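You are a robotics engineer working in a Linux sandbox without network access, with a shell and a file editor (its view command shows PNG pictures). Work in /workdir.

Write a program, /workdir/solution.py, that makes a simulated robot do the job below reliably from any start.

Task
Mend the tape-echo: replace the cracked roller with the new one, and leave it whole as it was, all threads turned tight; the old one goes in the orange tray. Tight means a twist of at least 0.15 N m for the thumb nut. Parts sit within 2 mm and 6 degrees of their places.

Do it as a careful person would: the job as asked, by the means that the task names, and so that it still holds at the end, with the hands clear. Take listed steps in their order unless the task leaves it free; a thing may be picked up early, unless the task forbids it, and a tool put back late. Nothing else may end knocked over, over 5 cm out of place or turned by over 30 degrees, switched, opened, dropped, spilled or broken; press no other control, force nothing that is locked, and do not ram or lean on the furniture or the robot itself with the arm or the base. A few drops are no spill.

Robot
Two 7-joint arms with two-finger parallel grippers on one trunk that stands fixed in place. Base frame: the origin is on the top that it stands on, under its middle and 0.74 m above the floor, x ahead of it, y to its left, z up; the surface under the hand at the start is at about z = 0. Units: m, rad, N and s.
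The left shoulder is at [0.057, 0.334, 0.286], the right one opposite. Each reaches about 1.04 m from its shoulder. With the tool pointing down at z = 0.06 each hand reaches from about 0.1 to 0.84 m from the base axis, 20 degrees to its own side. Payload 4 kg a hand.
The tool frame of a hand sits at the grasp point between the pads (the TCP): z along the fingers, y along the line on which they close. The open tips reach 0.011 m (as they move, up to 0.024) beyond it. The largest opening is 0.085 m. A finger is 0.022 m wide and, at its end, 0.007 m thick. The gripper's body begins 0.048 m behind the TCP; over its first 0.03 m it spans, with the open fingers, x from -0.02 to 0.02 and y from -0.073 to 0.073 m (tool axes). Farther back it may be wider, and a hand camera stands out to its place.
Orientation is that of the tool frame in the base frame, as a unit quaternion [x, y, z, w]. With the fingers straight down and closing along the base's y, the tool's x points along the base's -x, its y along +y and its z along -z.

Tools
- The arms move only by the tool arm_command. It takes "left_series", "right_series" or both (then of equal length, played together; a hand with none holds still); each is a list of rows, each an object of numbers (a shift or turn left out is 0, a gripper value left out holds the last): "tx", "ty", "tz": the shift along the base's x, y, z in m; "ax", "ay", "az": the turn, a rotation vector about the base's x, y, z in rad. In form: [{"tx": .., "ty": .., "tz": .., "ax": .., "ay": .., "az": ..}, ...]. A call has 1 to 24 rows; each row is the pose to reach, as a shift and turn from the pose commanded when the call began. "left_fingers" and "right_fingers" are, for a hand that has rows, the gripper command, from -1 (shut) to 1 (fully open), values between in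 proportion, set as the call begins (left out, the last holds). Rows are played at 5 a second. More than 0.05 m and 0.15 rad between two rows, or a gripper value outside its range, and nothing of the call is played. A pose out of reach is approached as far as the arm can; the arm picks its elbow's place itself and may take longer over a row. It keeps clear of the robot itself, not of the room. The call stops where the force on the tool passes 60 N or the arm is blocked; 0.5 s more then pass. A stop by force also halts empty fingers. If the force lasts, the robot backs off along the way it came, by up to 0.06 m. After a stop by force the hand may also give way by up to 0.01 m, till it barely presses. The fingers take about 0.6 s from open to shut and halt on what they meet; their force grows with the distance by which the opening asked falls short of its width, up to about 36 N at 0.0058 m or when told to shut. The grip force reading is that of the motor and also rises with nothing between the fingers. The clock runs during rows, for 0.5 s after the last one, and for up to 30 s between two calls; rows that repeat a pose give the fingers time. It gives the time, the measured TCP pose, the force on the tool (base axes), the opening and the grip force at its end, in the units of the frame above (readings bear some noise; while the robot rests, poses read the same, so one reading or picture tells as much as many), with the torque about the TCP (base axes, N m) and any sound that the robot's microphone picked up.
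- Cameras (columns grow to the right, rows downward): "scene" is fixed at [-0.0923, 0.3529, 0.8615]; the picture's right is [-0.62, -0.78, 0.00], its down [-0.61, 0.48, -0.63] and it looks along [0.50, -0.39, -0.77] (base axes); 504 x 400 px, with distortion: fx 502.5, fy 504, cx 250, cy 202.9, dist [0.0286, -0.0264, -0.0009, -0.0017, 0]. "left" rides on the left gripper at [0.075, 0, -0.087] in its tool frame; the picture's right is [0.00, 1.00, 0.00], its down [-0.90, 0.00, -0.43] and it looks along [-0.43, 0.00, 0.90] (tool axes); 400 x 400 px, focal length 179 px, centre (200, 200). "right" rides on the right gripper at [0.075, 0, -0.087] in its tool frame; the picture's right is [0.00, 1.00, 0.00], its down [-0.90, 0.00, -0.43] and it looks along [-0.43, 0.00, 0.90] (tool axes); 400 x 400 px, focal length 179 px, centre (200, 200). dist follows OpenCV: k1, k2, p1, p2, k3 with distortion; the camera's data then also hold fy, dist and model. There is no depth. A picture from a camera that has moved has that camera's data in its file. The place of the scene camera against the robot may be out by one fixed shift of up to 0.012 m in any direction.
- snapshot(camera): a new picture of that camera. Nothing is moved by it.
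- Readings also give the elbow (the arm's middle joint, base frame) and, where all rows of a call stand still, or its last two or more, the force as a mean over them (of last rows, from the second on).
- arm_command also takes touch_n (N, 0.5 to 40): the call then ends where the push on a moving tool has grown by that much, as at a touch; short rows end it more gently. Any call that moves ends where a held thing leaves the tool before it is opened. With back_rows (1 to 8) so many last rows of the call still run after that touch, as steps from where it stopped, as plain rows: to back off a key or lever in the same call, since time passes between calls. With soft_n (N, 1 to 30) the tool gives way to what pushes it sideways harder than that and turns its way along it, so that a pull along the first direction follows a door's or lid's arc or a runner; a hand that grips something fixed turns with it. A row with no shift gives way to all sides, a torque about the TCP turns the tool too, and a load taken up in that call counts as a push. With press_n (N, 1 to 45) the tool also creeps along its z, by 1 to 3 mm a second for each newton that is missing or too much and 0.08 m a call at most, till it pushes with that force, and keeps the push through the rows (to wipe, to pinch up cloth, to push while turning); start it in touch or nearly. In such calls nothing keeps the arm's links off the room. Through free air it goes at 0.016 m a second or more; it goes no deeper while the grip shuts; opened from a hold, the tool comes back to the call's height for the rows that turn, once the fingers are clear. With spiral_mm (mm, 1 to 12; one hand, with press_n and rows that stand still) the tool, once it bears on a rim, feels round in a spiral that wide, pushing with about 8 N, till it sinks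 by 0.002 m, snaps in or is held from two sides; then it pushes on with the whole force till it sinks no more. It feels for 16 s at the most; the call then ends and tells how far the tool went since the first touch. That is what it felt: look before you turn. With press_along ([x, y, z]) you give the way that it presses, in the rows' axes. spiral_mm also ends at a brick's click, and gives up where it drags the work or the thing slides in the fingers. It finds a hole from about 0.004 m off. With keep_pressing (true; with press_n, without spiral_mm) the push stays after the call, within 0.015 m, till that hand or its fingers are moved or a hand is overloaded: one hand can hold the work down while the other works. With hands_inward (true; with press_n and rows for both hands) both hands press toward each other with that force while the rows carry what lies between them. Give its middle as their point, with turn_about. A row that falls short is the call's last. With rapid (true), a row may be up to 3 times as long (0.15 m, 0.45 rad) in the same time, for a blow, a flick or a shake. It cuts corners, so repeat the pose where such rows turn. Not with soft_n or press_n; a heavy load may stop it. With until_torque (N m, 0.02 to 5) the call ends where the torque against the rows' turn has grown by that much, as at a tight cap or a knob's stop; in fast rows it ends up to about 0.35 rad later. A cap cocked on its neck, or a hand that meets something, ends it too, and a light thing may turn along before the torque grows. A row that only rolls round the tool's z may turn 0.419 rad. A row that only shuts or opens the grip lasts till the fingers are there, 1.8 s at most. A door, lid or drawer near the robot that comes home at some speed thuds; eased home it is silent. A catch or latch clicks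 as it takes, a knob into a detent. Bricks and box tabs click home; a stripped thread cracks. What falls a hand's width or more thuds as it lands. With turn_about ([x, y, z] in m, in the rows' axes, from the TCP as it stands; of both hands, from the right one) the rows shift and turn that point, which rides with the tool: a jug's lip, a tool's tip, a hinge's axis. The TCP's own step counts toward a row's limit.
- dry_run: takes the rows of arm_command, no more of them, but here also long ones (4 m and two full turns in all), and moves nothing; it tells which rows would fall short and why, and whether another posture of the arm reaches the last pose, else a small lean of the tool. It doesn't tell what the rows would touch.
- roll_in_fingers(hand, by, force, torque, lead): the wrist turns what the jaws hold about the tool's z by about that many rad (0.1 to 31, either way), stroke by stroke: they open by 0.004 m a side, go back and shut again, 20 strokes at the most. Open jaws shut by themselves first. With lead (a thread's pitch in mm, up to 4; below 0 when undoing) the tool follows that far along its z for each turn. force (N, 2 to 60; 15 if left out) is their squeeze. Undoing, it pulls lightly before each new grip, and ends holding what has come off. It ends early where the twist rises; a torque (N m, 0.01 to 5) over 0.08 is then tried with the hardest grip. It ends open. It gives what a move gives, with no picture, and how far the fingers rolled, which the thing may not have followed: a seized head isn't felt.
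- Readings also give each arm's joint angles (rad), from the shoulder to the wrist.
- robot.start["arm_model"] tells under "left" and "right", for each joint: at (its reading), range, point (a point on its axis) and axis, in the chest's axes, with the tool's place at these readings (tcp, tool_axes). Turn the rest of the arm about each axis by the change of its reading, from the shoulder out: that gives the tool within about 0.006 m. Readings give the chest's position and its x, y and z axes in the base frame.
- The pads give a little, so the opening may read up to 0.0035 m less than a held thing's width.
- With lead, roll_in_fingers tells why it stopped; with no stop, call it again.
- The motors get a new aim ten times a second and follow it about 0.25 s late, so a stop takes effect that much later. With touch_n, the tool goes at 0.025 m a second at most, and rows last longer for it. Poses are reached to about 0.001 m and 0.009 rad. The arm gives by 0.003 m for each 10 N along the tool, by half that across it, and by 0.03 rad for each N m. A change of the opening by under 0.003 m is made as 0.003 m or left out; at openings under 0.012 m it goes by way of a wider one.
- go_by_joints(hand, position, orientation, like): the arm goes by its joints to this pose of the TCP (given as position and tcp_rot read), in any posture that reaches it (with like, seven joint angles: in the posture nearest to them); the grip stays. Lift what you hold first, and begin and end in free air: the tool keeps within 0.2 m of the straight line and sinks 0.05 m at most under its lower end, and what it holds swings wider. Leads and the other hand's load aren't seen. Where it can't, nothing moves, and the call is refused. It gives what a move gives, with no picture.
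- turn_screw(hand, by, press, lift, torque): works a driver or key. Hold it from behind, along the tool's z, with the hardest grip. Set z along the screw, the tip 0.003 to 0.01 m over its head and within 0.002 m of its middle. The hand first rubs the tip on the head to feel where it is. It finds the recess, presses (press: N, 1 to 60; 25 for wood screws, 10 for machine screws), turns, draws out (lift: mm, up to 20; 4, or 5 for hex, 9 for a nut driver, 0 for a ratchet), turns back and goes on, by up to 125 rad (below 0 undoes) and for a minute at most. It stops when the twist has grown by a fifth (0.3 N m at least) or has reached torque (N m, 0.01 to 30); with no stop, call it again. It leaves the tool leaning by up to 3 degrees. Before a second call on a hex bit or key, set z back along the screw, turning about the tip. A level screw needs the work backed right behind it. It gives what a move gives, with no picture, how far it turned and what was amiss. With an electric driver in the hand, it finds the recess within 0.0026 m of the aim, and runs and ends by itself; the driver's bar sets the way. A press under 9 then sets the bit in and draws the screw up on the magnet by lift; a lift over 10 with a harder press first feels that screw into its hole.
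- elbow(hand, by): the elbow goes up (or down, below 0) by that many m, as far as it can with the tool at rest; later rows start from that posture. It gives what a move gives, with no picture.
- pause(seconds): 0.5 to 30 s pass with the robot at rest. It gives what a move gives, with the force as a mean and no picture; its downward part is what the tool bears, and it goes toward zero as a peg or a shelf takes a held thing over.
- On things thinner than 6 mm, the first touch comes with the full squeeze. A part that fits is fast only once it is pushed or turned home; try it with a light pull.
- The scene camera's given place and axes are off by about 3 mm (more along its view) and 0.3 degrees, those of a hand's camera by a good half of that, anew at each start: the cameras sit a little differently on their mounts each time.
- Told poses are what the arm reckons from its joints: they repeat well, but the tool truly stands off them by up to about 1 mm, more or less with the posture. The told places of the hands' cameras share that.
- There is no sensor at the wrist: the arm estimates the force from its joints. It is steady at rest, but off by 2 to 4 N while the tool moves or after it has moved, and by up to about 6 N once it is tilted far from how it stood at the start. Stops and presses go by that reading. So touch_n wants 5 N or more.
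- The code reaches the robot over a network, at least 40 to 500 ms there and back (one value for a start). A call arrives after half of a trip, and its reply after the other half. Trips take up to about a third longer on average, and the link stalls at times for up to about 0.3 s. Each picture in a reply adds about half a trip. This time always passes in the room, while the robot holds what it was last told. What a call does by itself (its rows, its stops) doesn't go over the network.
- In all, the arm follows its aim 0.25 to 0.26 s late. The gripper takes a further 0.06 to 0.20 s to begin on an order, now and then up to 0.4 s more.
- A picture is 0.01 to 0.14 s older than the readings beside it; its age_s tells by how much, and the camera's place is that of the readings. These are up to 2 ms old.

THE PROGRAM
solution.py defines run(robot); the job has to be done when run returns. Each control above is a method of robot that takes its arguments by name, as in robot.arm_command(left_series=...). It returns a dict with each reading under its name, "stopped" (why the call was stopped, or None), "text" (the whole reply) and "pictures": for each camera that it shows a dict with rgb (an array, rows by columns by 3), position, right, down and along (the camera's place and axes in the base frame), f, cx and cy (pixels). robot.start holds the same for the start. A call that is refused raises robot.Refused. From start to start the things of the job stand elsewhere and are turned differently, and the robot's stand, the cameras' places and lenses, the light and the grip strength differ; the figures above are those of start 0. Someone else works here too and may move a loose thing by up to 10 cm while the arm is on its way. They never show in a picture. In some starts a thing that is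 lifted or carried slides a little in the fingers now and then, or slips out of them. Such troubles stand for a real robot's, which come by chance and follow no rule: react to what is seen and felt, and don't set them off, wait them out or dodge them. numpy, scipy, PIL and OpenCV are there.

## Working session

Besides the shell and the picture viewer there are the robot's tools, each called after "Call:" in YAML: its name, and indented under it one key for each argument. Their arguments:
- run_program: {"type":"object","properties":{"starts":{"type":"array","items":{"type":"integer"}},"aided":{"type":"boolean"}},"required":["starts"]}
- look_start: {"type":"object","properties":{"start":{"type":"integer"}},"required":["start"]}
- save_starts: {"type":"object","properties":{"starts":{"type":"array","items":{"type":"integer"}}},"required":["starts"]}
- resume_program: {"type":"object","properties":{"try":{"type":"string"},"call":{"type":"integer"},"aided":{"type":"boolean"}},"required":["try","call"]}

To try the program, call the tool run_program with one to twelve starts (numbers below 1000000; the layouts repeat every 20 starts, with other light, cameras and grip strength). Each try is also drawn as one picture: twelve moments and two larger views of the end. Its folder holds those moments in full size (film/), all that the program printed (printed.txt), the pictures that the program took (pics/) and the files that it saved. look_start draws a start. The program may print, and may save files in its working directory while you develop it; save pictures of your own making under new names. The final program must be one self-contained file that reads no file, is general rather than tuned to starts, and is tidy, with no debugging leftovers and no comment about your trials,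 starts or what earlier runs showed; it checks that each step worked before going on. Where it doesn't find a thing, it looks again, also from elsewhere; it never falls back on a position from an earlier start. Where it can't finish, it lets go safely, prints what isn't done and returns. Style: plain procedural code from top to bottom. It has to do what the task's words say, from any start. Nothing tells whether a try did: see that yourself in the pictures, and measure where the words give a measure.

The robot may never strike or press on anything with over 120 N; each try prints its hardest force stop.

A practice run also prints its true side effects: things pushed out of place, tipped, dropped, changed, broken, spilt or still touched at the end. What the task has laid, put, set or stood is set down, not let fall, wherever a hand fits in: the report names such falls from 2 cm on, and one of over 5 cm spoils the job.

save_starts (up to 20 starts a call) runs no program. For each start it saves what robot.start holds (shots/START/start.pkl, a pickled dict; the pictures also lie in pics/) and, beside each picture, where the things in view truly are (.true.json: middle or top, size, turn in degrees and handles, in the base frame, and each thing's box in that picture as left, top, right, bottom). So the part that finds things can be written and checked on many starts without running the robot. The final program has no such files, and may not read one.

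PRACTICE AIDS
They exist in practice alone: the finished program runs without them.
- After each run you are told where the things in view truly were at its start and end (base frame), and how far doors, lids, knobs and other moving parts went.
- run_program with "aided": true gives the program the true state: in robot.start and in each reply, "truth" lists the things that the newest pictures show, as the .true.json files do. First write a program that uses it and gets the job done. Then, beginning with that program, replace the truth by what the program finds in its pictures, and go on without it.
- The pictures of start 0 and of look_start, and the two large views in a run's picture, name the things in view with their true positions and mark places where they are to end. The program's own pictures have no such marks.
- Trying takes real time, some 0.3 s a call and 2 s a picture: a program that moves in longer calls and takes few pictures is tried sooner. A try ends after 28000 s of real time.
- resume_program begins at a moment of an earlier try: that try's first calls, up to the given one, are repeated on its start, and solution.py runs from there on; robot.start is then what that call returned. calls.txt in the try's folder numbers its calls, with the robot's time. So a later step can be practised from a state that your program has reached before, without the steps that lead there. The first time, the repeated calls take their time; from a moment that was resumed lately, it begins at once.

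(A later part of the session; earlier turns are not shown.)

```bash
cd /workdir; grep -v '^   T' runs/006_start0/printed.txt | cut -c1-230; echo; grep -v '^   T' runs/006_start8/printed.txt | head -16| cut -c1-230; ls runs/006_start0 runs/006_start0/pics | grep -v json | tr '\n' ' '
```

```text
[1.5 1342]  l p=[0.3293, 0.1696, 0.3198] e=[-0.7, -0.4, -0.2] yaw=-0.0/0.0 t=[0.1, -0.2] q7=2.445 el=[0.1, 0.37, 0.7] F=[0.2, 2.1, 0.0] Mz=-0.01 gap=0.0851 ff=0.1 
[2.7 1343]  r p=[0.3295, -0.1701, 0.3203] e=[-0.5, -0.1, 0.3] yaw=0.1/0.0 t=[0.0, -0.2] q7=2.571 el=[0.08, -0.34, 0.71] F=[-0.3, -0.2, 0.5] Mz=0.12 gap=0.0851 ff=0.0 
[5.9 1349] park r p=[0.3805, -0.5188, 0.3608] e=[0.5, 1.2, 0.8] yaw=-34.3/-34.4 t=[-0.1, 0.1] q7=3.046 el=[0.1, -0.37, 0.7] F=[1.0, 1.2, -0.3] Mz=0.07 gap=0.0851 ff=0.2 
[7.6 1352]  l p=[0.2943, 0.0197, 0.2197] e=[-0.7, -0.3, -0.3] yaw=0.0/0.0 t=[0.1, 0.0] q7=1.756 el=[0.25, 0.3, 0.66] F=[-1.2, 3.0, -1.6] Mz=-0.05 gap=0.0851 ff=0.1 
[8.9 1354] over nut l p=[0.2625, 0.102, 0.1655] e=[-0.5, -0.0, 0.5] yaw=0.0/0.0 t=[-0.1, -0.2] q7=1.792 el=[0.21, 0.34, 0.68] F=[0.1, 1.3, 0.5] Mz=0.11 gap=0.0851 ff=0.0 
[10.9 1358] view l p=[0.2629, 0.1024, 0.1498] e=[-0.1, 0.4, -0.2] yaw=90.0/90.0 t=[-0.1, -0.1] q7=0.775 el=[0.12, 0.25, 0.7] F=[0.6, 0.9, 1.0] Mz=0.01 gap=0.0851 ff=0.0 
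[12.7 1363] view l p=[0.2627, 0.1019, 0.1498] e=[-0.3, -0.1, -0.2] yaw=180.2/179.9 t=[-0.3, -0.0] q7=-0.206 el=[0.03, 0.16, 0.67] F=[0.0, 1.3, 1.5] Mz=0.04 gap=0.0851 ff=0.1 
[14.5 1367] view l p=[0.2629, 0.1023, 0.1503] e=[-0.1, 0.3, 0.3] yaw=258.1/257.8 t=[-0.2, -0.1] q7=-1.103 el=[-0.02, 0.03, 0.57] F=[-2.1, 1.3, -0.2] Mz=-0.13 gap=0.0851 ff=0.1 
[17.9 1373] wind l p=[0.2632, 0.1022, 0.1504] e=[0.2, 0.2, 0.4] yaw=34.0/34.4 t=[-0.4, -0.1] q7=1.03 el=[0.25, 0.35, 0.66] F=[-1.1, 0.1, 0.6] Mz=0.05 gap=0.0344 ff=0.0 
[18.7 1375] down l p=[0.2622, 0.1021, 0.1241] e=[-0.8, 0.1, 0.1] yaw=34.3/34.4 t=[-0.1, 0.1] q7=0.958 el=[0.27, 0.33, 0.65] F=[-1.2, -0.9, 1.6] Mz=0.0 gap=0.0344 ff=0.1 
[24.2 1397] undo l p=[0.2624, 0.1023, 0.1258] e=[-0.6, 0.3, 0.9] yaw=355.6/355.3 t=[0.1, -0.1] q7=-2.56 el=[-0.01, -0.05, 0.46] F=[1.0, 5.1, 2.2] Mz=0.2 gap=0.0235 ff=35.8 
[29.8 1407] back l p=[0.2629, 0.1013, 0.1251] e=[-0.1, -0.7, 0.2] yaw=34.4/34.4 t=[-0.2, 0.2] q7=0.567 el=[0.38, 0.37, 0.56] F=[0.6, 1.5, 0.9] Mz=-0.1 gap=0.0344 ff=0.1 
[35.2 1434] undo l p=[0.2615, 0.1018, 0.1247] e=[-1.5, -0.2, -1.1] yaw=355.6/355.3 t=[-0.2, 0.0] q7=-2.515 el=[-0.01, -0.06, 0.43] F=[-3.9, 5.2, 0.3] Mz=0.08 gap=0.0232 ff=36.0 
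[41.0 1445] back l p=[0.2633, 0.1017, 0.1261] e=[0.3, -0.3, 0.3] yaw=34.1/34.4 t=[0.1, -0.1] q7=0.632 el=[0.36, 0.36, 0.58] F=[-0.5, -0.3, -1.4] Mz=-0.03 gap=0.0339 ff=0.1 
[46.3 1467] undo l p=[0.2624, 0.1019, 0.1256] e=[-0.6, -0.1, -1.1] yaw=355.5/355.3 t=[-0.0, -0.2] q7=-2.492 el=[-0.0, -0.06, 0.42] F=[-0.2, 3.6, -0.4] Mz=0.13 gap=0.0235 ff=36.3 
[51.5 1475] back l p=[0.2634, 0.1016, 0.1265] e=[0.4, -0.4, -0.2] yaw=34.2/34.4 t=[-0.1, -0.0] q7=0.632 el=[0.36, 0.36, 0.58] F=[-0.8, 0.4, 0.3] Mz=0.02 gap=0.0344 ff=0.1 
[56.8 1496] undo l p=[0.2623, 0.1019, 0.1277] e=[-0.7, -0.1, 0.1] yaw=355.5/355.3 t=[-0.4, -0.3] q7=-2.503 el=[-0.01, -0.06, 0.43] F=[-3.7, 5.8, -0.5] Mz=-0.18 gap=0.0241 ff=35.4 
[62.5 1506] back l p=[0.2633, 0.1018, 0.128] e=[0.3, -0.2, 0.4] yaw=34.1/34.4 t=[-0.1, 0.3] q7=0.583 el=[0.38, 0.37, 0.56] F=[-0.1, 1.1, 1.4] Mz=0.14 gap=0.0336 ff=0.1 
[67.8 1530] undo l p=[0.2628, 0.1018, 0.1285] e=[-0.2, -0.2, -0.0] yaw=355.3/355.3 t=[-0.2, -0.4] q7=-2.548 el=[-0.02, -0.05, 0.46] F=[-2.5, 6.6, 0.2] Mz=0.03 gap=0.0232 ff=35.5 
[73.3 1540] back l p=[0.263, 0.1019, 0.1289] e=[0.0, -0.1, 0.4] yaw=34.2/34.4 t=[-0.2, 0.3] q7=0.661 el=[0.35, 0.37, 0.58] F=[-1.3, 0.9, 1.2] Mz=0.15 gap=0.0344 ff=0.1 
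[78.6 1562] undo+pull l p=[0.2626, 0.1017, 0.1296] e=[-0.4, -0.3, -3.9] yaw=355.2/355.3 t=[0.1, -0.2] q7=-2.499 el=[-0.01, -0.06, 0.42] F=[-1.1, 4.0, -13.1] Mz=0.04 gap=0.0235 ff=35.3 
[79.5 1568] unpull l p=[0.2626, 0.1016, 0.1296] e=[-0.4, -0.4, 0.2] yaw=355.2/355.3 t=[0.1, -0.2] q7=-2.499 el=[-0.01, -0.06, 0.42] F=[-3.1, 5.2, -0.6] Mz=0.04 gap=0.0235 ff=36.0 
[85.0 1576] back l p=[0.2627, 0.1016, 0.1293] e=[-0.3, -0.4, -0.1] yaw=34.1/34.4 t=[-0.2, 0.2] q7=0.641 el=[0.36, 0.37, 0.58] F=[-0.4, 0.8, 0.3] Mz=0.17 gap=0.0344 ff=0.0 
[90.4 1598] undo+pull l p=[0.2635, 0.1019, 0.1346] e=[0.5, -0.1, 0.2] yaw=355.2/355.3 t=[-0.1, -0.1] q7=-2.531 el=[-0.01, -0.05, 0.45] F=[-1.4, 1.4, -2.2] Mz=0.15 gap=0.0241 ff=36.0 
[96.2 1612] lift l p=[0.2628, 0.102, 0.1499] e=[-0.2, -0.0, -0.1] yaw=-0.0/0.0 t=[0.1, -0.2] q7=1.3 el=[0.34, 0.37, 0.6] F=[0.5, 1.0, -0.7] Mz=0.04 gap=0.0241 ff=35.6 
[99.1 1619] carry l p=[0.2143, -0.2349, 0.0422] e=[-0.7, 0.1, 0.2] yaw=0.0/0.0 t=[0.0, -0.1] q7=1.211 el=[0.32, 0.04, 0.45] F=[0.7, 0.1, -1.1] Mz=-0.01 gap=0.0241 ff=36.2 
[100.6 1623] set l p=[0.2143, -0.2351, 0.0348] e=[-0.7, -0.1, 4.8] yaw=0.1/0.0 t=[0.0, -0.1] q7=1.208 el=[0.32, 0.04, 0.44] F=[0.2, -0.2, 0.2] Mz=0.16 gap=0.0241 ff=35.7 ["stopped in row 4 (left hand): the force on the tool change
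[102.5 1628] free l p=[0.2158, -0.2343, 0.0704] e=[0.8, 0.7, 0.4] yaw=0.1/0.0 t=[-0.1, -0.1] q7=1.234 el=[0.32, 0.05, 0.46] F=[-0.2, 0.8, -0.5] Mz=-0.03 gap=0.0504 ff=0.1 
[103.8 1631]  l p=[0.2155, -0.2354, 0.1653] e=[0.5, -0.4, 0.3] yaw=0.0/0.0 t=[-0.2, -0.1] q7=1.302 el=[0.3, 0.07, 0.51] F=[-0.4, 1.9, -0.2] Mz=0.04 gap=0.0851 ff=0.1 
[105.3 1633] over nut l p=[0.2634, -0.0617, 0.1647] e=[0.4, 0.3, -0.3] yaw=0.1/0.0 t=[-0.2, -0.1] q7=1.272 el=[0.36, 0.22, 0.57] F=[0.0, 0.2, 0.9] Mz=0.12 gap=0.0851 ff=0.0 
[107.4 1636] wind l p=[0.2633, -0.0619, 0.1496] e=[0.3, 0.1, -0.4] yaw=-87.9/-87.4 t=[-0.3, 0.2] q7=2.536 el=[0.44, 0.2, 0.43] F=[0.2, 0.7, 1.3] Mz=0.06 gap=0.0336 ff=0.1 
[108.2 1637] down l p=[0.2634, -0.0621, 0.1235] e=[0.4, -0.1, -0.5] yaw=-87.7/-87.4 t=[-0.1, 0.1] q7=2.519 el=[0.44, 0.2, 0.42] F=[-0.4, 0.8, 0.4] Mz=0.05 gap=0.0336 ff=0.1 
[113.6 1661] undo l p=[0.2632, -0.0619, 0.1248] e=[0.2, 0.1, -0.1] yaw=233.5/233.4 t=[-0.3, 0.1] q7=-1.166 el=[-0.02, 0.01, 0.55] F=[-3.3, 1.6, -0.3] Mz=0.06 gap=0.0241 ff=35.4 
[119.1 1668] back l p=[0.2635, -0.0622, 0.1247] e=[0.5, -0.2, -0.2] yaw=-87.7/-87.4 t=[-0.0, 0.2] q7=2.555 el=[0.43, 0.2, 0.44] F=[-0.8, 1.4, -0.1] Mz=0.04 gap=0.0336 ff=0.1 
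[124.8 1695] undo l p=[0.2631, -0.0617, 0.1257] e=[0.1, 0.3, -0.1] yaw=233.2/233.4 t=[-0.3, 0.1] q7=-1.169 el=[-0.02, 0.01, 0.55] F=[-0.3, 0.3, -1.6] Mz=0.03 gap=0.0232 ff=35.8 
[130.1 1702] back l p=[0.2645, -0.0621, 0.1261] e=[1.5, -0.1, 0.3] yaw=-87.7/-87.4 t=[-0.1, 0.1] q7=2.555 el=[0.43, 0.2, 0.44] F=[-1.4, 1.2, -1.2] Mz=-0.08 gap=0.0344 ff=0.1 
[135.8 1727] undo l p=[0.2634, -0.0614, 0.1266] e=[0.4, 0.6, -0.1] yaw=233.2/233.4 t=[-0.1, -0.1] q7=-1.192 el=[-0.02, 0.02, 0.56] F=[-2.2, 2.5, -1.5] Mz=-0.09 gap=0.0235 ff=35.7 
[141.3 1734] back l p=[0.2641, -0.062, 0.1272] e=[1.1, 0.0, 0.5] yaw=-87.6/-87.4 t=[-0.0, 0.2] q7=2.585 el=[0.42, 0.21, 0.46] F=[-0.4, 2.3, -0.4] Mz=0.05 gap=0.0344 ff=0.1 
[146.8 1756] undo l p=[0.2631, -0.0619, 0.1275] e=[0.1, 0.1, -0.1] yaw=233.4/233.4 t=[-0.1, -0.3] q7=-1.169 el=[-0.02, 0.01, 0.55] F=[-1.0, 1.8, -1.2] Mz=-0.02 gap=0.0241 ff=35.9 
[152.4 1763] back l p=[0.2636, -0.0621, 0.128] e=[0.6, -0.1, 0.4] yaw=-87.7/-87.4 t=[-0.1, 0.1] q7=2.583 el=[0.42, 0.21, 0.46] F=[-0.1, 0.6, -0.3] Mz=0.03 gap=0.0339 ff=0.1 
[158.1 1788] undo l p=[0.2633, -0.0619, 0.1281] e=[0.3, 0.1, -0.4] yaw=233.7/233.4 t=[-0.4, 0.0] q7=-1.169 el=[-0.02, 0.01, 0.55] F=[-1.4, 0.7, -2.2] Mz=-0.13 gap=0.0232 ff=35.7 
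[163.5 1796] back l p=[0.2641, -0.0618, 0.1288] e=[1.1, 0.2, 0.3] yaw=-87.5/-87.4 t=[-0.1, 0.1] q7=2.567 el=[0.43, 0.21, 0.45] F=[0.5, 0.3, -0.2] Mz=0.09 gap=0.0344 ff=0.0 
[169.4 1819] undo+pull l p=[0.2635, -0.0615, 0.1295] e=[0.5, 0.5, -4.0] yaw=233.4/233.4 t=[-0.1, -0.1] q7=-1.175 el=[-0.02, 0.01, 0.55] F=[2.3, -1.1, -12.0] Mz=-0.03 gap=0.0235 ff=35.4 
[170.3 1823] unpull l p=[0.2635, -0.0615, 0.1295] e=[0.5, 0.5, 0.1] yaw=233.3/233.4 t=[-0.1, -0.1] q7=-1.173 el=[-0.02, 0.01, 0.55] F=[0.6, 1.0, -0.7] Mz=-0.04 gap=0.0235 ff=35.6 
[175.6 1831] back l p=[0.2635, -0.0624, 0.1305] e=[0.5, -0.4, 1.1] yaw=-87.9/-87.4 t=[-0.1, 0.2] q7=2.573 el=[0.43, 0.21, 0.45] F=[1.0, 1.2, 0.3] Mz=-0.01 gap=0.0344 ff=0.0 
[181.3 1854] undo+pull l p=[0.2638, -0.0618, 0.1342] e=[0.8, 0.2, -0.2] yaw=233.4/233.4 t=[0.2, 0.1] q7=-1.192 el=[-0.02, 0.02, 0.55] F=[1.0, -0.1, -1.5] Mz=-0.16 gap=0.0241 ff=35.8 
[185.1 1861] lift l p=[0.2641, -0.0619, 0.1506] e=[1.1, 0.1, 0.6] yaw=0.1/0.0 t=[0.0, 0.0] q7=1.075 el=[0.42, 0.21, 0.48] F=[1.0, 0.3, -0.8] Mz=-0.02 gap=0.0241 ff=35.6 
[187.3 1867] carry l p=[0.2754, -0.2351, 0.0417] e=[0.4, -0.1, -0.3] yaw=-0.3/0.0 t=[0.0, 0.0] q7=1.272 el=[0.37, 0.06, 0.38] F=[0.3, 1.5, 0.9] Mz=0.06 gap=0.0241 ff=35.8 
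[188.8 1871] set l p=[0.2752, -0.2353, 0.0349] e=[0.2, -0.3, 4.9] yaw=-0.3/0.0 t=[0.1, -0.0] q7=1.271 el=[0.37, 0.06, 0.38] F=[0.5, 1.8, 2.5] Mz=0.11 gap=0.0241 ff=35.4 ["stopped in row 4 (left hand): the force on the tool changed
[190.7 1875] free l p=[0.2758, -0.2345, 0.0703] e=[0.8, 0.5, 0.3] yaw=0.2/0.0 t=[0.0, 0.0] q7=1.279 el=[0.37, 0.07, 0.4] F=[1.5, 0.6, 0.4] Mz=0.06 gap=0.0496 ff=0.0 
[192.8 1878]  l p=[0.2763, -0.2344, 0.1643] e=[1.3, 0.6, -0.7] yaw=0.2/0.0 t=[0.0, 0.0] q7=1.34 el=[0.35, 0.07, 0.45] F=[-0.5, 0.8, 0.2] Mz=0.31 gap=0.0851 ff=0.0 
[195.4 1882]  l p=[0.2627, 0.0202, 0.165] e=[-0.3, 0.2, 0.0] yaw=90.0/90.0 t=[-0.0, -0.2] q7=0.187 el=[0.22, 0.26, 0.67] F=[-0.7, 0.2, -1.6] Mz=-0.03 gap=0.0753 ff=0.0 
[197.3 1886]  l p=[0.2642, 0.0203, 0.0981] e=[1.2, 0.3, 0.1] yaw=90.0/90.0 t=[0.2, -0.0] q7=0.075 el=[0.26, 0.23, 0.64] F=[-1.6, 1.9, 1.5] Mz=0.07 gap=0.0753 ff=0.2 
[199.0 1891]  l p=[0.2637, 0.0202, 0.098] e=[0.7, 0.2, 0.0] yaw=90.0/90.0 t=[0.2, 0.2] q7=0.077 el=[0.26, 0.23, 0.64] F=[-1.4, 1.4, 1.4] Mz=-0.03 gap=0.0563 ff=35.6 
[200.7 1895]  l p=[0.2634, 0.0202, 0.1591] e=[0.4, 0.2, 1.1] yaw=90.0/90.0 t=[0.2, 0.1] q7=0.185 el=[0.22, 0.26, 0.67] F=[1.6, 1.5, -2.3] Mz=0.01 gap=0.0563 ff=36.2 
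[203.7 1902]  l p=[0.2254, -0.1604, 0.1582] e=[0.4, -0.4, 0.2] yaw=0.1/0.0 t=[0.1, 0.0] q7=1.318 el=[0.3, 0.13, 0.56] F=[0.0, 3.3, -1.7] Mz=0.13 gap=0.0563 ff=36.2 
[205.0 1905]  l p=[0.2261, -0.1596, 0.0562] e=[1.1, 0.4, 0.2] yaw=0.2/0.0 t=[0.1, -0.1] q7=1.218 el=[0.32, 0.1, 0.52] F=[-1.7, 1.2, -2.1] Mz=-0.16 gap=0.0563 ff=35.8 
[206.5 1909] set l p=[0.226, -0.1602, 0.0476] e=[1.0, -0.2, 5.6] yaw=0.2/0.0 t=[0.1, -0.1] q7=1.213 el=[0.32, 0.09, 0.51] F=[0.2, 0.9, 0.1] Mz=0.27 gap=0.0563 ff=35.6 ["stopped in row 4 (left hand): the force on the tool changed b
[208.6 1915] free l p=[0.2249, -0.1589, 0.1601] e=[-0.1, 1.1, 0.1] yaw=0.2/0.0 t=[0.0, -0.1] q7=1.318 el=[0.3, 0.13, 0.57] F=[-2.1, 0.8, -0.3] Mz=0.02 gap=0.0753 ff=0.1 
[210.3 1918]  l p=[0.2944, 0.0207, 0.2203] e=[-0.6, 0.7, 0.3] yaw=0.1/0.0 t=[-0.2, -0.2] q7=1.593 el=[0.29, 0.32, 0.64] F=[-1.2, 0.3, -0.3] Mz=0.1 gap=0.0851 ff=0.1 
[211.6 1921]  l p=[0.2642, -0.0245, 0.1295] e=[-0.8, 0.5, -0.5] yaw=0.2/0.0 t=[0.3, -0.1] q7=1.354 el=[0.33, 0.24, 0.6] F=[-0.1, 1.1, -0.2] Mz=-0.02 gap=0.0851 ff=0.1 
[213.6 1924]  l p=[0.2649, -0.0252, 0.1305] e=[-0.1, -0.2, 0.5] yaw=90.0/90.0 t=[0.2, -0.0] q7=0.572 el=[0.15, 0.16, 0.66] F=[0.2, 0.8, 2.1] Mz=0.18 gap=0.0851 ff=0.0 
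[215.5 1928]  l p=[0.2641, -0.0248, 0.1298] e=[-0.9, 0.2, -0.2] yaw=179.9/179.9 t=[-0.2, 0.0] q7=-0.213 el=[-0.01, 0.04, 0.58] F=[-0.5, -0.1, 0.6] Mz=-0.04 gap=0.0851 ff=0.0 
[219.1 1934]  l p=[0.2644, -0.024, 0.1502] e=[-0.6, 1.0, 0.2] yaw=0.0/0.0 t=[0.2, 0.0] q7=1.401 el=[0.32, 0.25, 0.61] F=[1.7, 1.0, -0.8] Mz=0.03 gap=0.0851 ff=0.0 

[1.4 1343]  l p=[0.3299, 0.1704, 0.3198] e=[-0.1, 0.4, -0.2] yaw=0.0/0.0 t=[-0.2, -0.2] q7=2.601 el=[0.07, 0.33, 0.71] F=[2.0, -0.2, -0.6] Mz=0.12 gap=0.0853 ff=0.1 
[3.1 1345]  r p=[0.3295, -0.1693, 0.3204] e=[-0.5, 0.7, 0.4] yaw=-0.2/0.0 t=[-0.1, -0.1] q7=2.07 el=[0.18, -0.45, 0.67] F=[0.3, -1.2, 1.6] Mz=-0.11 gap=0.0853 ff=0.0 
[5.9 1351] park l p=[0.3798, 0.5206, 0.3599] e=[-0.2, 0.6, -0.1] yaw=34.3/34.4 t=[-0.3, 0.0] q7=3.065 el=[0.1, 0.37, 0.7] F=[1.4, 0.1, -1.0] Mz=0.02 gap=0.0853 ff=0.1 
[7.3 1353]  r p=[0.2945, -0.0797, 0.2194] e=[-0.5, 0.3, -0.6] yaw=-0.2/0.0 t=[-0.3, 0.0] q7=1.787 el=[0.24, -0.36, 0.67] F=[-0.8, -0.7, 1.9] Mz=0.11 gap=0.0853 ff=0.1 
[8.8 1356] over nut r p=[0.2627, -0.1617, 0.1645] e=[-0.3, 0.3, -0.5] yaw=-0.1/0.0 t=[-0.0, -0.1] q7=1.829 el=[0.2, -0.4, 0.68] F=[-0.5, 1.8, -0.3] Mz=-0.13 gap=0.0853 ff=0.0 
[10.7 1360] view r p=[0.263, -0.1614, 0.1503] e=[0.0, 0.6, 0.3] yaw=-90.2/-90.0 t=[-0.2, -0.1] q7=0.639 el=[0.15, -0.33, 0.7] F=[0.4, 0.8, 0.6] Mz=0.01 gap=0.0853 ff=0.0 
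[13.2 1365] view r p=[0.2632, -0.1616, 0.1501] e=[0.2, 0.4, 0.1] yaw=-180.2/-179.9 t=[0.0, 0.1] q7=-0.855 el=[0.14, -0.32, 0.7] F=[0.0, 0.4, 1.0] Mz=-0.05 gap=0.0853 ff=0.1 
[15.3 1370] view r p=[0.2628, -0.1621, 0.1499] e=[-0.2, -0.1, -0.1] yaw=-257.9/-257.8 t=[0.1, 0.1] q7=-2.206 el=[0.13, -0.32, 0.7] F=[-0.3, 1.4, 0.9] Mz=-0.09 gap=0.0853 ff=0.1 
[17.1 1374] wind r p=[0.2629, -0.1623, 0.15] e=[-0.1, -0.3, 0.0] yaw=-292.0/-291.9 t=[0.1, -0.1] q7=-2.805 el=[0.13, -0.32, 0.7] F=[-1.4, -1.2, -0.3] Mz=-0.11 gap=0.0344 ff=0.0 
[17.9 1375] down r p=[0.263, -0.1617, 0.1239] e=[0.0, 0.3, -0.1] yaw=-292.0/-291.9 t=[-0.0, -0.0] q7=-2.997 el=[0.18, -0.32, 0.69] F=[-1.7, 1.4, 2.0] Mz=0.1 gap=0.0344 ff=0.0 
[23.7 1397] undo r p=[0.2631, -0.1623, 0.1247] e=[0.1, -0.3, -0.2] yaw=29.0/28.9 t=[0.2, 0.1] q7=1.367 el=[0.47, -0.39, 0.37] F=[-0.7, 0.1, -0.8] Mz=0.06 gap=0.0236 ff=34.8 
[29.6 1406] back r p=[0.2627, -0.1619, 0.1252] e=[-0.3, 0.1, 0.3] yaw=-292.3/-291.9 t=[-0.1, -0.3] q7=-3.018 el=[0.17, -0.32, 0.69] F=[-0.8, 0.0, 1.1] Mz=-0.06 gap=0.0344 ff=0.1 
[36.3 1440] undo r p=[0.2633, -0.1622, 0.125] e=[0.3, -0.2, -0.8] yaw=28.8/28.9 t=[0.1, -0.2] q7=1.363 el=[0.47, -0.4, 0.38] F=[-0.5, 0.5, -0.6] Mz=-0.03 gap=0.0232 ff=34.8 
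[42.9 1450] back r p=[0.2633, -0.1616, 0.1257] e=[0.3, 0.4, -0.1] yaw=-291.9/-291.9 t=[-0.1, 0.1] q7=-3.002 el=[0.18, -0.32, 0.69] F=[1.2, 0.2, 0.0] Mz=-0.06 gap=0.0341 ff=0.1 
[48.9 1473] undo r p=[0.2635, -0.1622, 0.1266] e=[0.5, -0.2, -0.1] yaw=28.8/28.9 t=[0.1, -0.1] q7=1.367 el=[0.47, -0.4, 0.38] F=[-1.0, -2.1, 0.9] Mz=-0.01 gap=0.0239 ff=34.3 
[54.6 1481] back r p=[0.263, -0.1623, 0.1268] e=[0.0, -0.3, 0.1] yaw=-292.0/-291.9 t=[0.1, -0.2] q7=-2.995 el=[0.17, -0.33, 0.69] F=[-1.2, -0.3, -1.6] Mz=-0.15 gap=0.0335 ff=0.0 
runs/006_start0: calls.txt film film.png pics printed.txt s001_left_over.pkl s002_right_over.pkl s003_left_echo.pkl s004_left_nut.pkl s005_left_nut.pkl s006_left_nut.pkl s007_left_nut.pkl s008_left_pull.pkl s009_left_pull.pkl s010_left_held.pkl s011_left_set.pkl s012_left_lying.pkl s013_left_nut.pkl s014_left_pull.pkl s015_left_pull.pkl s016_left_held.pkl s017_left_set.pkl s018_left_lying.pkl s019_left_cover.pkl s020_left_cover.pkl s021_left_cover.pkl s022_left_coverheld.pkl s023_left_coverheld.pkl s024_left_coverlying.pkl s025_left_inside.pkl s026_left_inside.pkl s027_left_inside.pkl s028_left_inside.pkl solution.py  runs/006_start0/pics: 000_left.png 000_right.png 000_scene.png 003_left.png 004_right.png 008_left.png 010_left.png 013_left.png 015_left.png 017_left.png 043_left.png 049_left.png 052_left.png 055_left.png 058_left.png 061_left.png 081_left.png 086_left.png 089_left.png 092_left.png 094_left.png 098_left.png 100_left.png 102_left.png 104_left.png 106_left.png 111_left.png 113_left.png 115_left.png 117_left.png 119_left.png 
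```

```bash
cd /workdir; cat > pk.py <<'E'
import pickle,glob,numpy as np
from PIL import Image, ImageDraw
def load(run,pat='*'): return [(f,)+pickle.load(open(f,'rb')) for f in sorted(glob.glob(f'runs/{run}*/s{pat}.pkl'))]
def mont(items,out,sc=2,cols=3,crop=None,rot=True):
    ims=[]
    for name,rgb in items:
        im=Image.fromarray(np.ascontiguousarray(rgb))
        if rot: im=im.rotate(180)
        if crop: im=im.crop(crop)
        im=im.resize((int(im.width*sc),int(im.height*sc)),Image.BICUBIC)
        ImageDraw.Draw(im).text((3,3),name,fill=(255,255,0)); ims.append(im)
    w=max(i.width for i in ims); h=max(i.height for i in ims)
    W=Image.new('RGB',(w*cols,h*((len(ims)+cols-1)//cols)))
    for k,i in enumerate(ims): W.paste(i,((k%cols)*w,(k//cols)*h))
    W.save(out)
E
python3 - <<'E'
from pk import *
for run,h in (('006_start0','left'),('006_start8','right')):
    for f,p,t,r in load(run): print(f[-26:], r[h+'_joint angles'], r[h+'_position'], r.get(h+" joints allow a turn about the tool's z of"))
L=load('006_start0')
mont([(f[-24:],p['rgb']) for f,p,t,r in L[24:28]],'v/a.png',sc=3,cols=2,crop=(60,90,340,330))
mont([(f[-24:],p['rgb']) for f,p,t,r in [L[i] for i in (0,1,9,10,11,20,21,22,23)]],'v/b.png',sc=1.5,cols=3)
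E
```

```text
_start0/s001_left_over.pkl [-0.628, 0.148, -1.292, 1.772, 0.147, 1.332, 2.447] [0.3298, 0.1697, 0.3198] None
start0/s002_right_over.pkl [-0.628, 0.148, -1.292, 1.772, 0.147, 1.332, 2.447] [0.3298, 0.1697, 0.3198] None
_start0/s003_left_echo.pkl [0.199, 0.48, -1.033, 1.796, 0.456, 1.129, 1.756] [0.2943, 0.0197, 0.2197] [2.094, -5.411]
6_start0/s004_left_nut.pkl [0.002, 0.389, -1.073, 2.138, 0.457, 0.862, 1.792] [0.2625, 0.102, 0.1655] [2.269, -5.411]
6_start0/s005_left_nut.pkl [0.941, 0.23, 0.12, 2.19, -0.038, 0.721, 0.775] [0.2629, 0.1024, 0.1498] [3.84, -5.236]
6_start0/s006_left_nut.pkl [1.773, 0.414, 1.23, 2.217, -0.534, 0.852, -0.206] [0.2627, 0.1019, 0.1498] [3.84, -3.665]
6_start0/s007_left_nut.pkl [1.885, 0.812, 1.703, 2.218, -0.873, 1.222, -1.103] [0.2629, 0.1023, 0.1503] [5.236, -2.443]
_start0/s008_left_pull.pkl [1.777, 1.223, 1.963, 2.246, -1.058, 1.634, -2.499] [0.2626, 0.1017, 0.1296] [6.283, -0.698]
_start0/s009_left_pull.pkl [1.787, 1.166, 1.932, 2.238, -1.037, 1.583, -2.531] [0.2635, 0.1019, 0.1346] [6.283, -0.698]
_start0/s010_left_held.pkl [-0.113, 0.759, -1.492, 2.159, 0.876, 1.11, 1.3] [0.2628, 0.102, 0.1499] [2.269, -5.411]
6_start0/s011_left_set.pkl [0.853, 1.196, -1.049, 1.278, 1.03, 1.227, 1.208] [0.2143, -0.2351, 0.0348] [1.92, -5.411]
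start0/s012_left_lying.pkl [0.846, 1.143, -1.07, 1.258, 0.988, 1.278, 1.234] [0.2158, -0.2343, 0.0704] [1.92, -5.411]
6_start0/s013_left_nut.pkl [0.374, 0.852, -1.281, 1.721, 0.866, 1.251, 1.272] [0.2634, -0.0617, 0.1647] [2.094, -5.934]
_start0/s014_left_pull.pkl [1.852, 0.873, 1.321, 1.82, -0.911, 1.218, -1.175] [0.2635, -0.0615, 0.1295] [6.109, 0.0]
_start0/s015_left_pull.pkl [1.848, 0.862, 1.314, 1.808, -0.892, 1.227, -1.192] [0.2638, -0.0618, 0.1342] [6.109, -0.175]
_start0/s016_left_held.pkl [0.349, 1.108, -1.564, 1.737, 1.115, 1.491, 1.075] [0.2641, -0.0619, 0.1506] [2.094, -5.934]
6_start0/s017_left_set.pkl [0.737, 1.363, -1.342, 1.182, 1.292, 1.445, 1.271] [0.2752, -0.2353, 0.0349] [1.745, -5.585]
start0/s018_left_lying.pkl [0.737, 1.309, -1.356, 1.164, 1.244, 1.485, 1.279] [0.2758, -0.2345, 0.0703] [1.745, -5.411]
start0/s019_left_cover.pkl [0.426, 0.438, -0.759, 1.953, 0.386, 0.897, 0.187] [0.2627, 0.0202, 0.165] [3.84, -4.538]
start0/s020_left_cover.pkl [0.52, 0.56, -0.648, 2.037, 0.515, 0.71, 0.075] [0.2642, 0.0203, 0.0981] [3.665, -4.712]
start0/s021_left_cover.pkl [0.518, 0.562, -0.649, 2.035, 0.513, 0.714, 0.077] [0.2637, 0.0202, 0.098] [3.665, -4.712]
t0/s022_left_coverheld.pkl [0.436, 0.45, -0.745, 1.958, 0.389, 0.885, 0.185] [0.2634, 0.0202, 0.1591] [3.84, -4.538]
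t0/s023_left_coverheld.pkl [0.717, 0.866, -1.025, 1.45, 0.756, 1.253, 1.318] [0.2254, -0.1604, 0.1582] [1.92, -5.585]
0/s024_left_coverlying.pkl [0.717, 0.857, -1.019, 1.456, 0.747, 1.248, 1.318] [0.2249, -0.1589, 0.1601] [1.92, -5.585]
tart0/s025_left_inside.pkl [0.098, 0.597, -1.264, 1.799, 0.613, 1.206, 1.593] [0.2944, 0.0207, 0.2203] [2.094, -5.236]
tart0/s026_left_inside.pkl [0.365, 0.745, -1.082, 1.869, 0.778, 1.03, 1.354] [0.2642, -0.0245, 0.1295] [2.094, -5.934]
tart0/s027_left_inside.pkl [1.103, 0.463, 0.08, 1.895, -0.047, 0.787, 0.572] [0.2649, -0.0252, 0.1305] [3.665, -4.363]
tart0/s028_left_inside.pkl [1.831, 0.766, 1.264, 1.93, -0.84, 1.103, -0.213] [0.2641, -0.0248, 0.1298] [5.236, -0.524]
_start8/s001_left_over.pkl [2.335, -0.428, 1.349, 1.824, 0.424, 1.431, 2.07] [0.3295, -0.1693, 0.3204] [5.585, -1.745]
start8/s002_right_over.pkl [2.335, -0.428, 1.349, 1.824, 0.424, 1.431, 2.07] [0.3295, -0.1693, 0.3204] [5.585, -1.745]
start8/s003_right_echo.pkl [2.929, -0.457, 1.792, 1.979, 0.503, 1.114, 1.787] [0.2945, -0.0797, 0.2194] [5.061, -1.92]
_start8/s004_right_nut.pkl [2.632, -0.403, 1.682, 2.304, 0.539, 0.864, 1.829] [0.2627, -0.1617, 0.1645] [5.411, -2.269]
_start8/s005_right_nut.pkl [2.978, -0.211, 2.238, 2.321, 0.262, 0.707, 0.639] [0.263, -0.1614, 0.1503] [3.665, -3.84]
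_start8/s006_right_nut.pkl [3.077, -0.188, 2.374, 2.32, 0.202, 0.698, -0.855] [0.2632, -0.1616, 0.1501] [2.094, -5.411]
_start8/s007_right_nut.pkl [3.079, -0.185, 2.379, 2.321, 0.199, 0.695, -2.206] [0.2628, -0.1621, 0.1499] [0.873, -6.283]
start8/s008_right_pull.pkl [2.948, -1.339, 1.108, 2.361, 1.079, 1.716, 1.389] [0.2635, -0.1618, 0.129] [5.76, -1.745]
start8/s009_right_pull.pkl [2.962, -1.349, 1.077, 2.353, 1.063, 1.749, 1.375] [0.2633, -0.1616, 0.134] [5.76, -1.745]
start8/s010_right_held.pkl [2.775, -0.969, 1.318, 2.327, 0.965, 1.332, 1.176] [0.2632, -0.1624, 0.1496] [5.236, -2.269]
```

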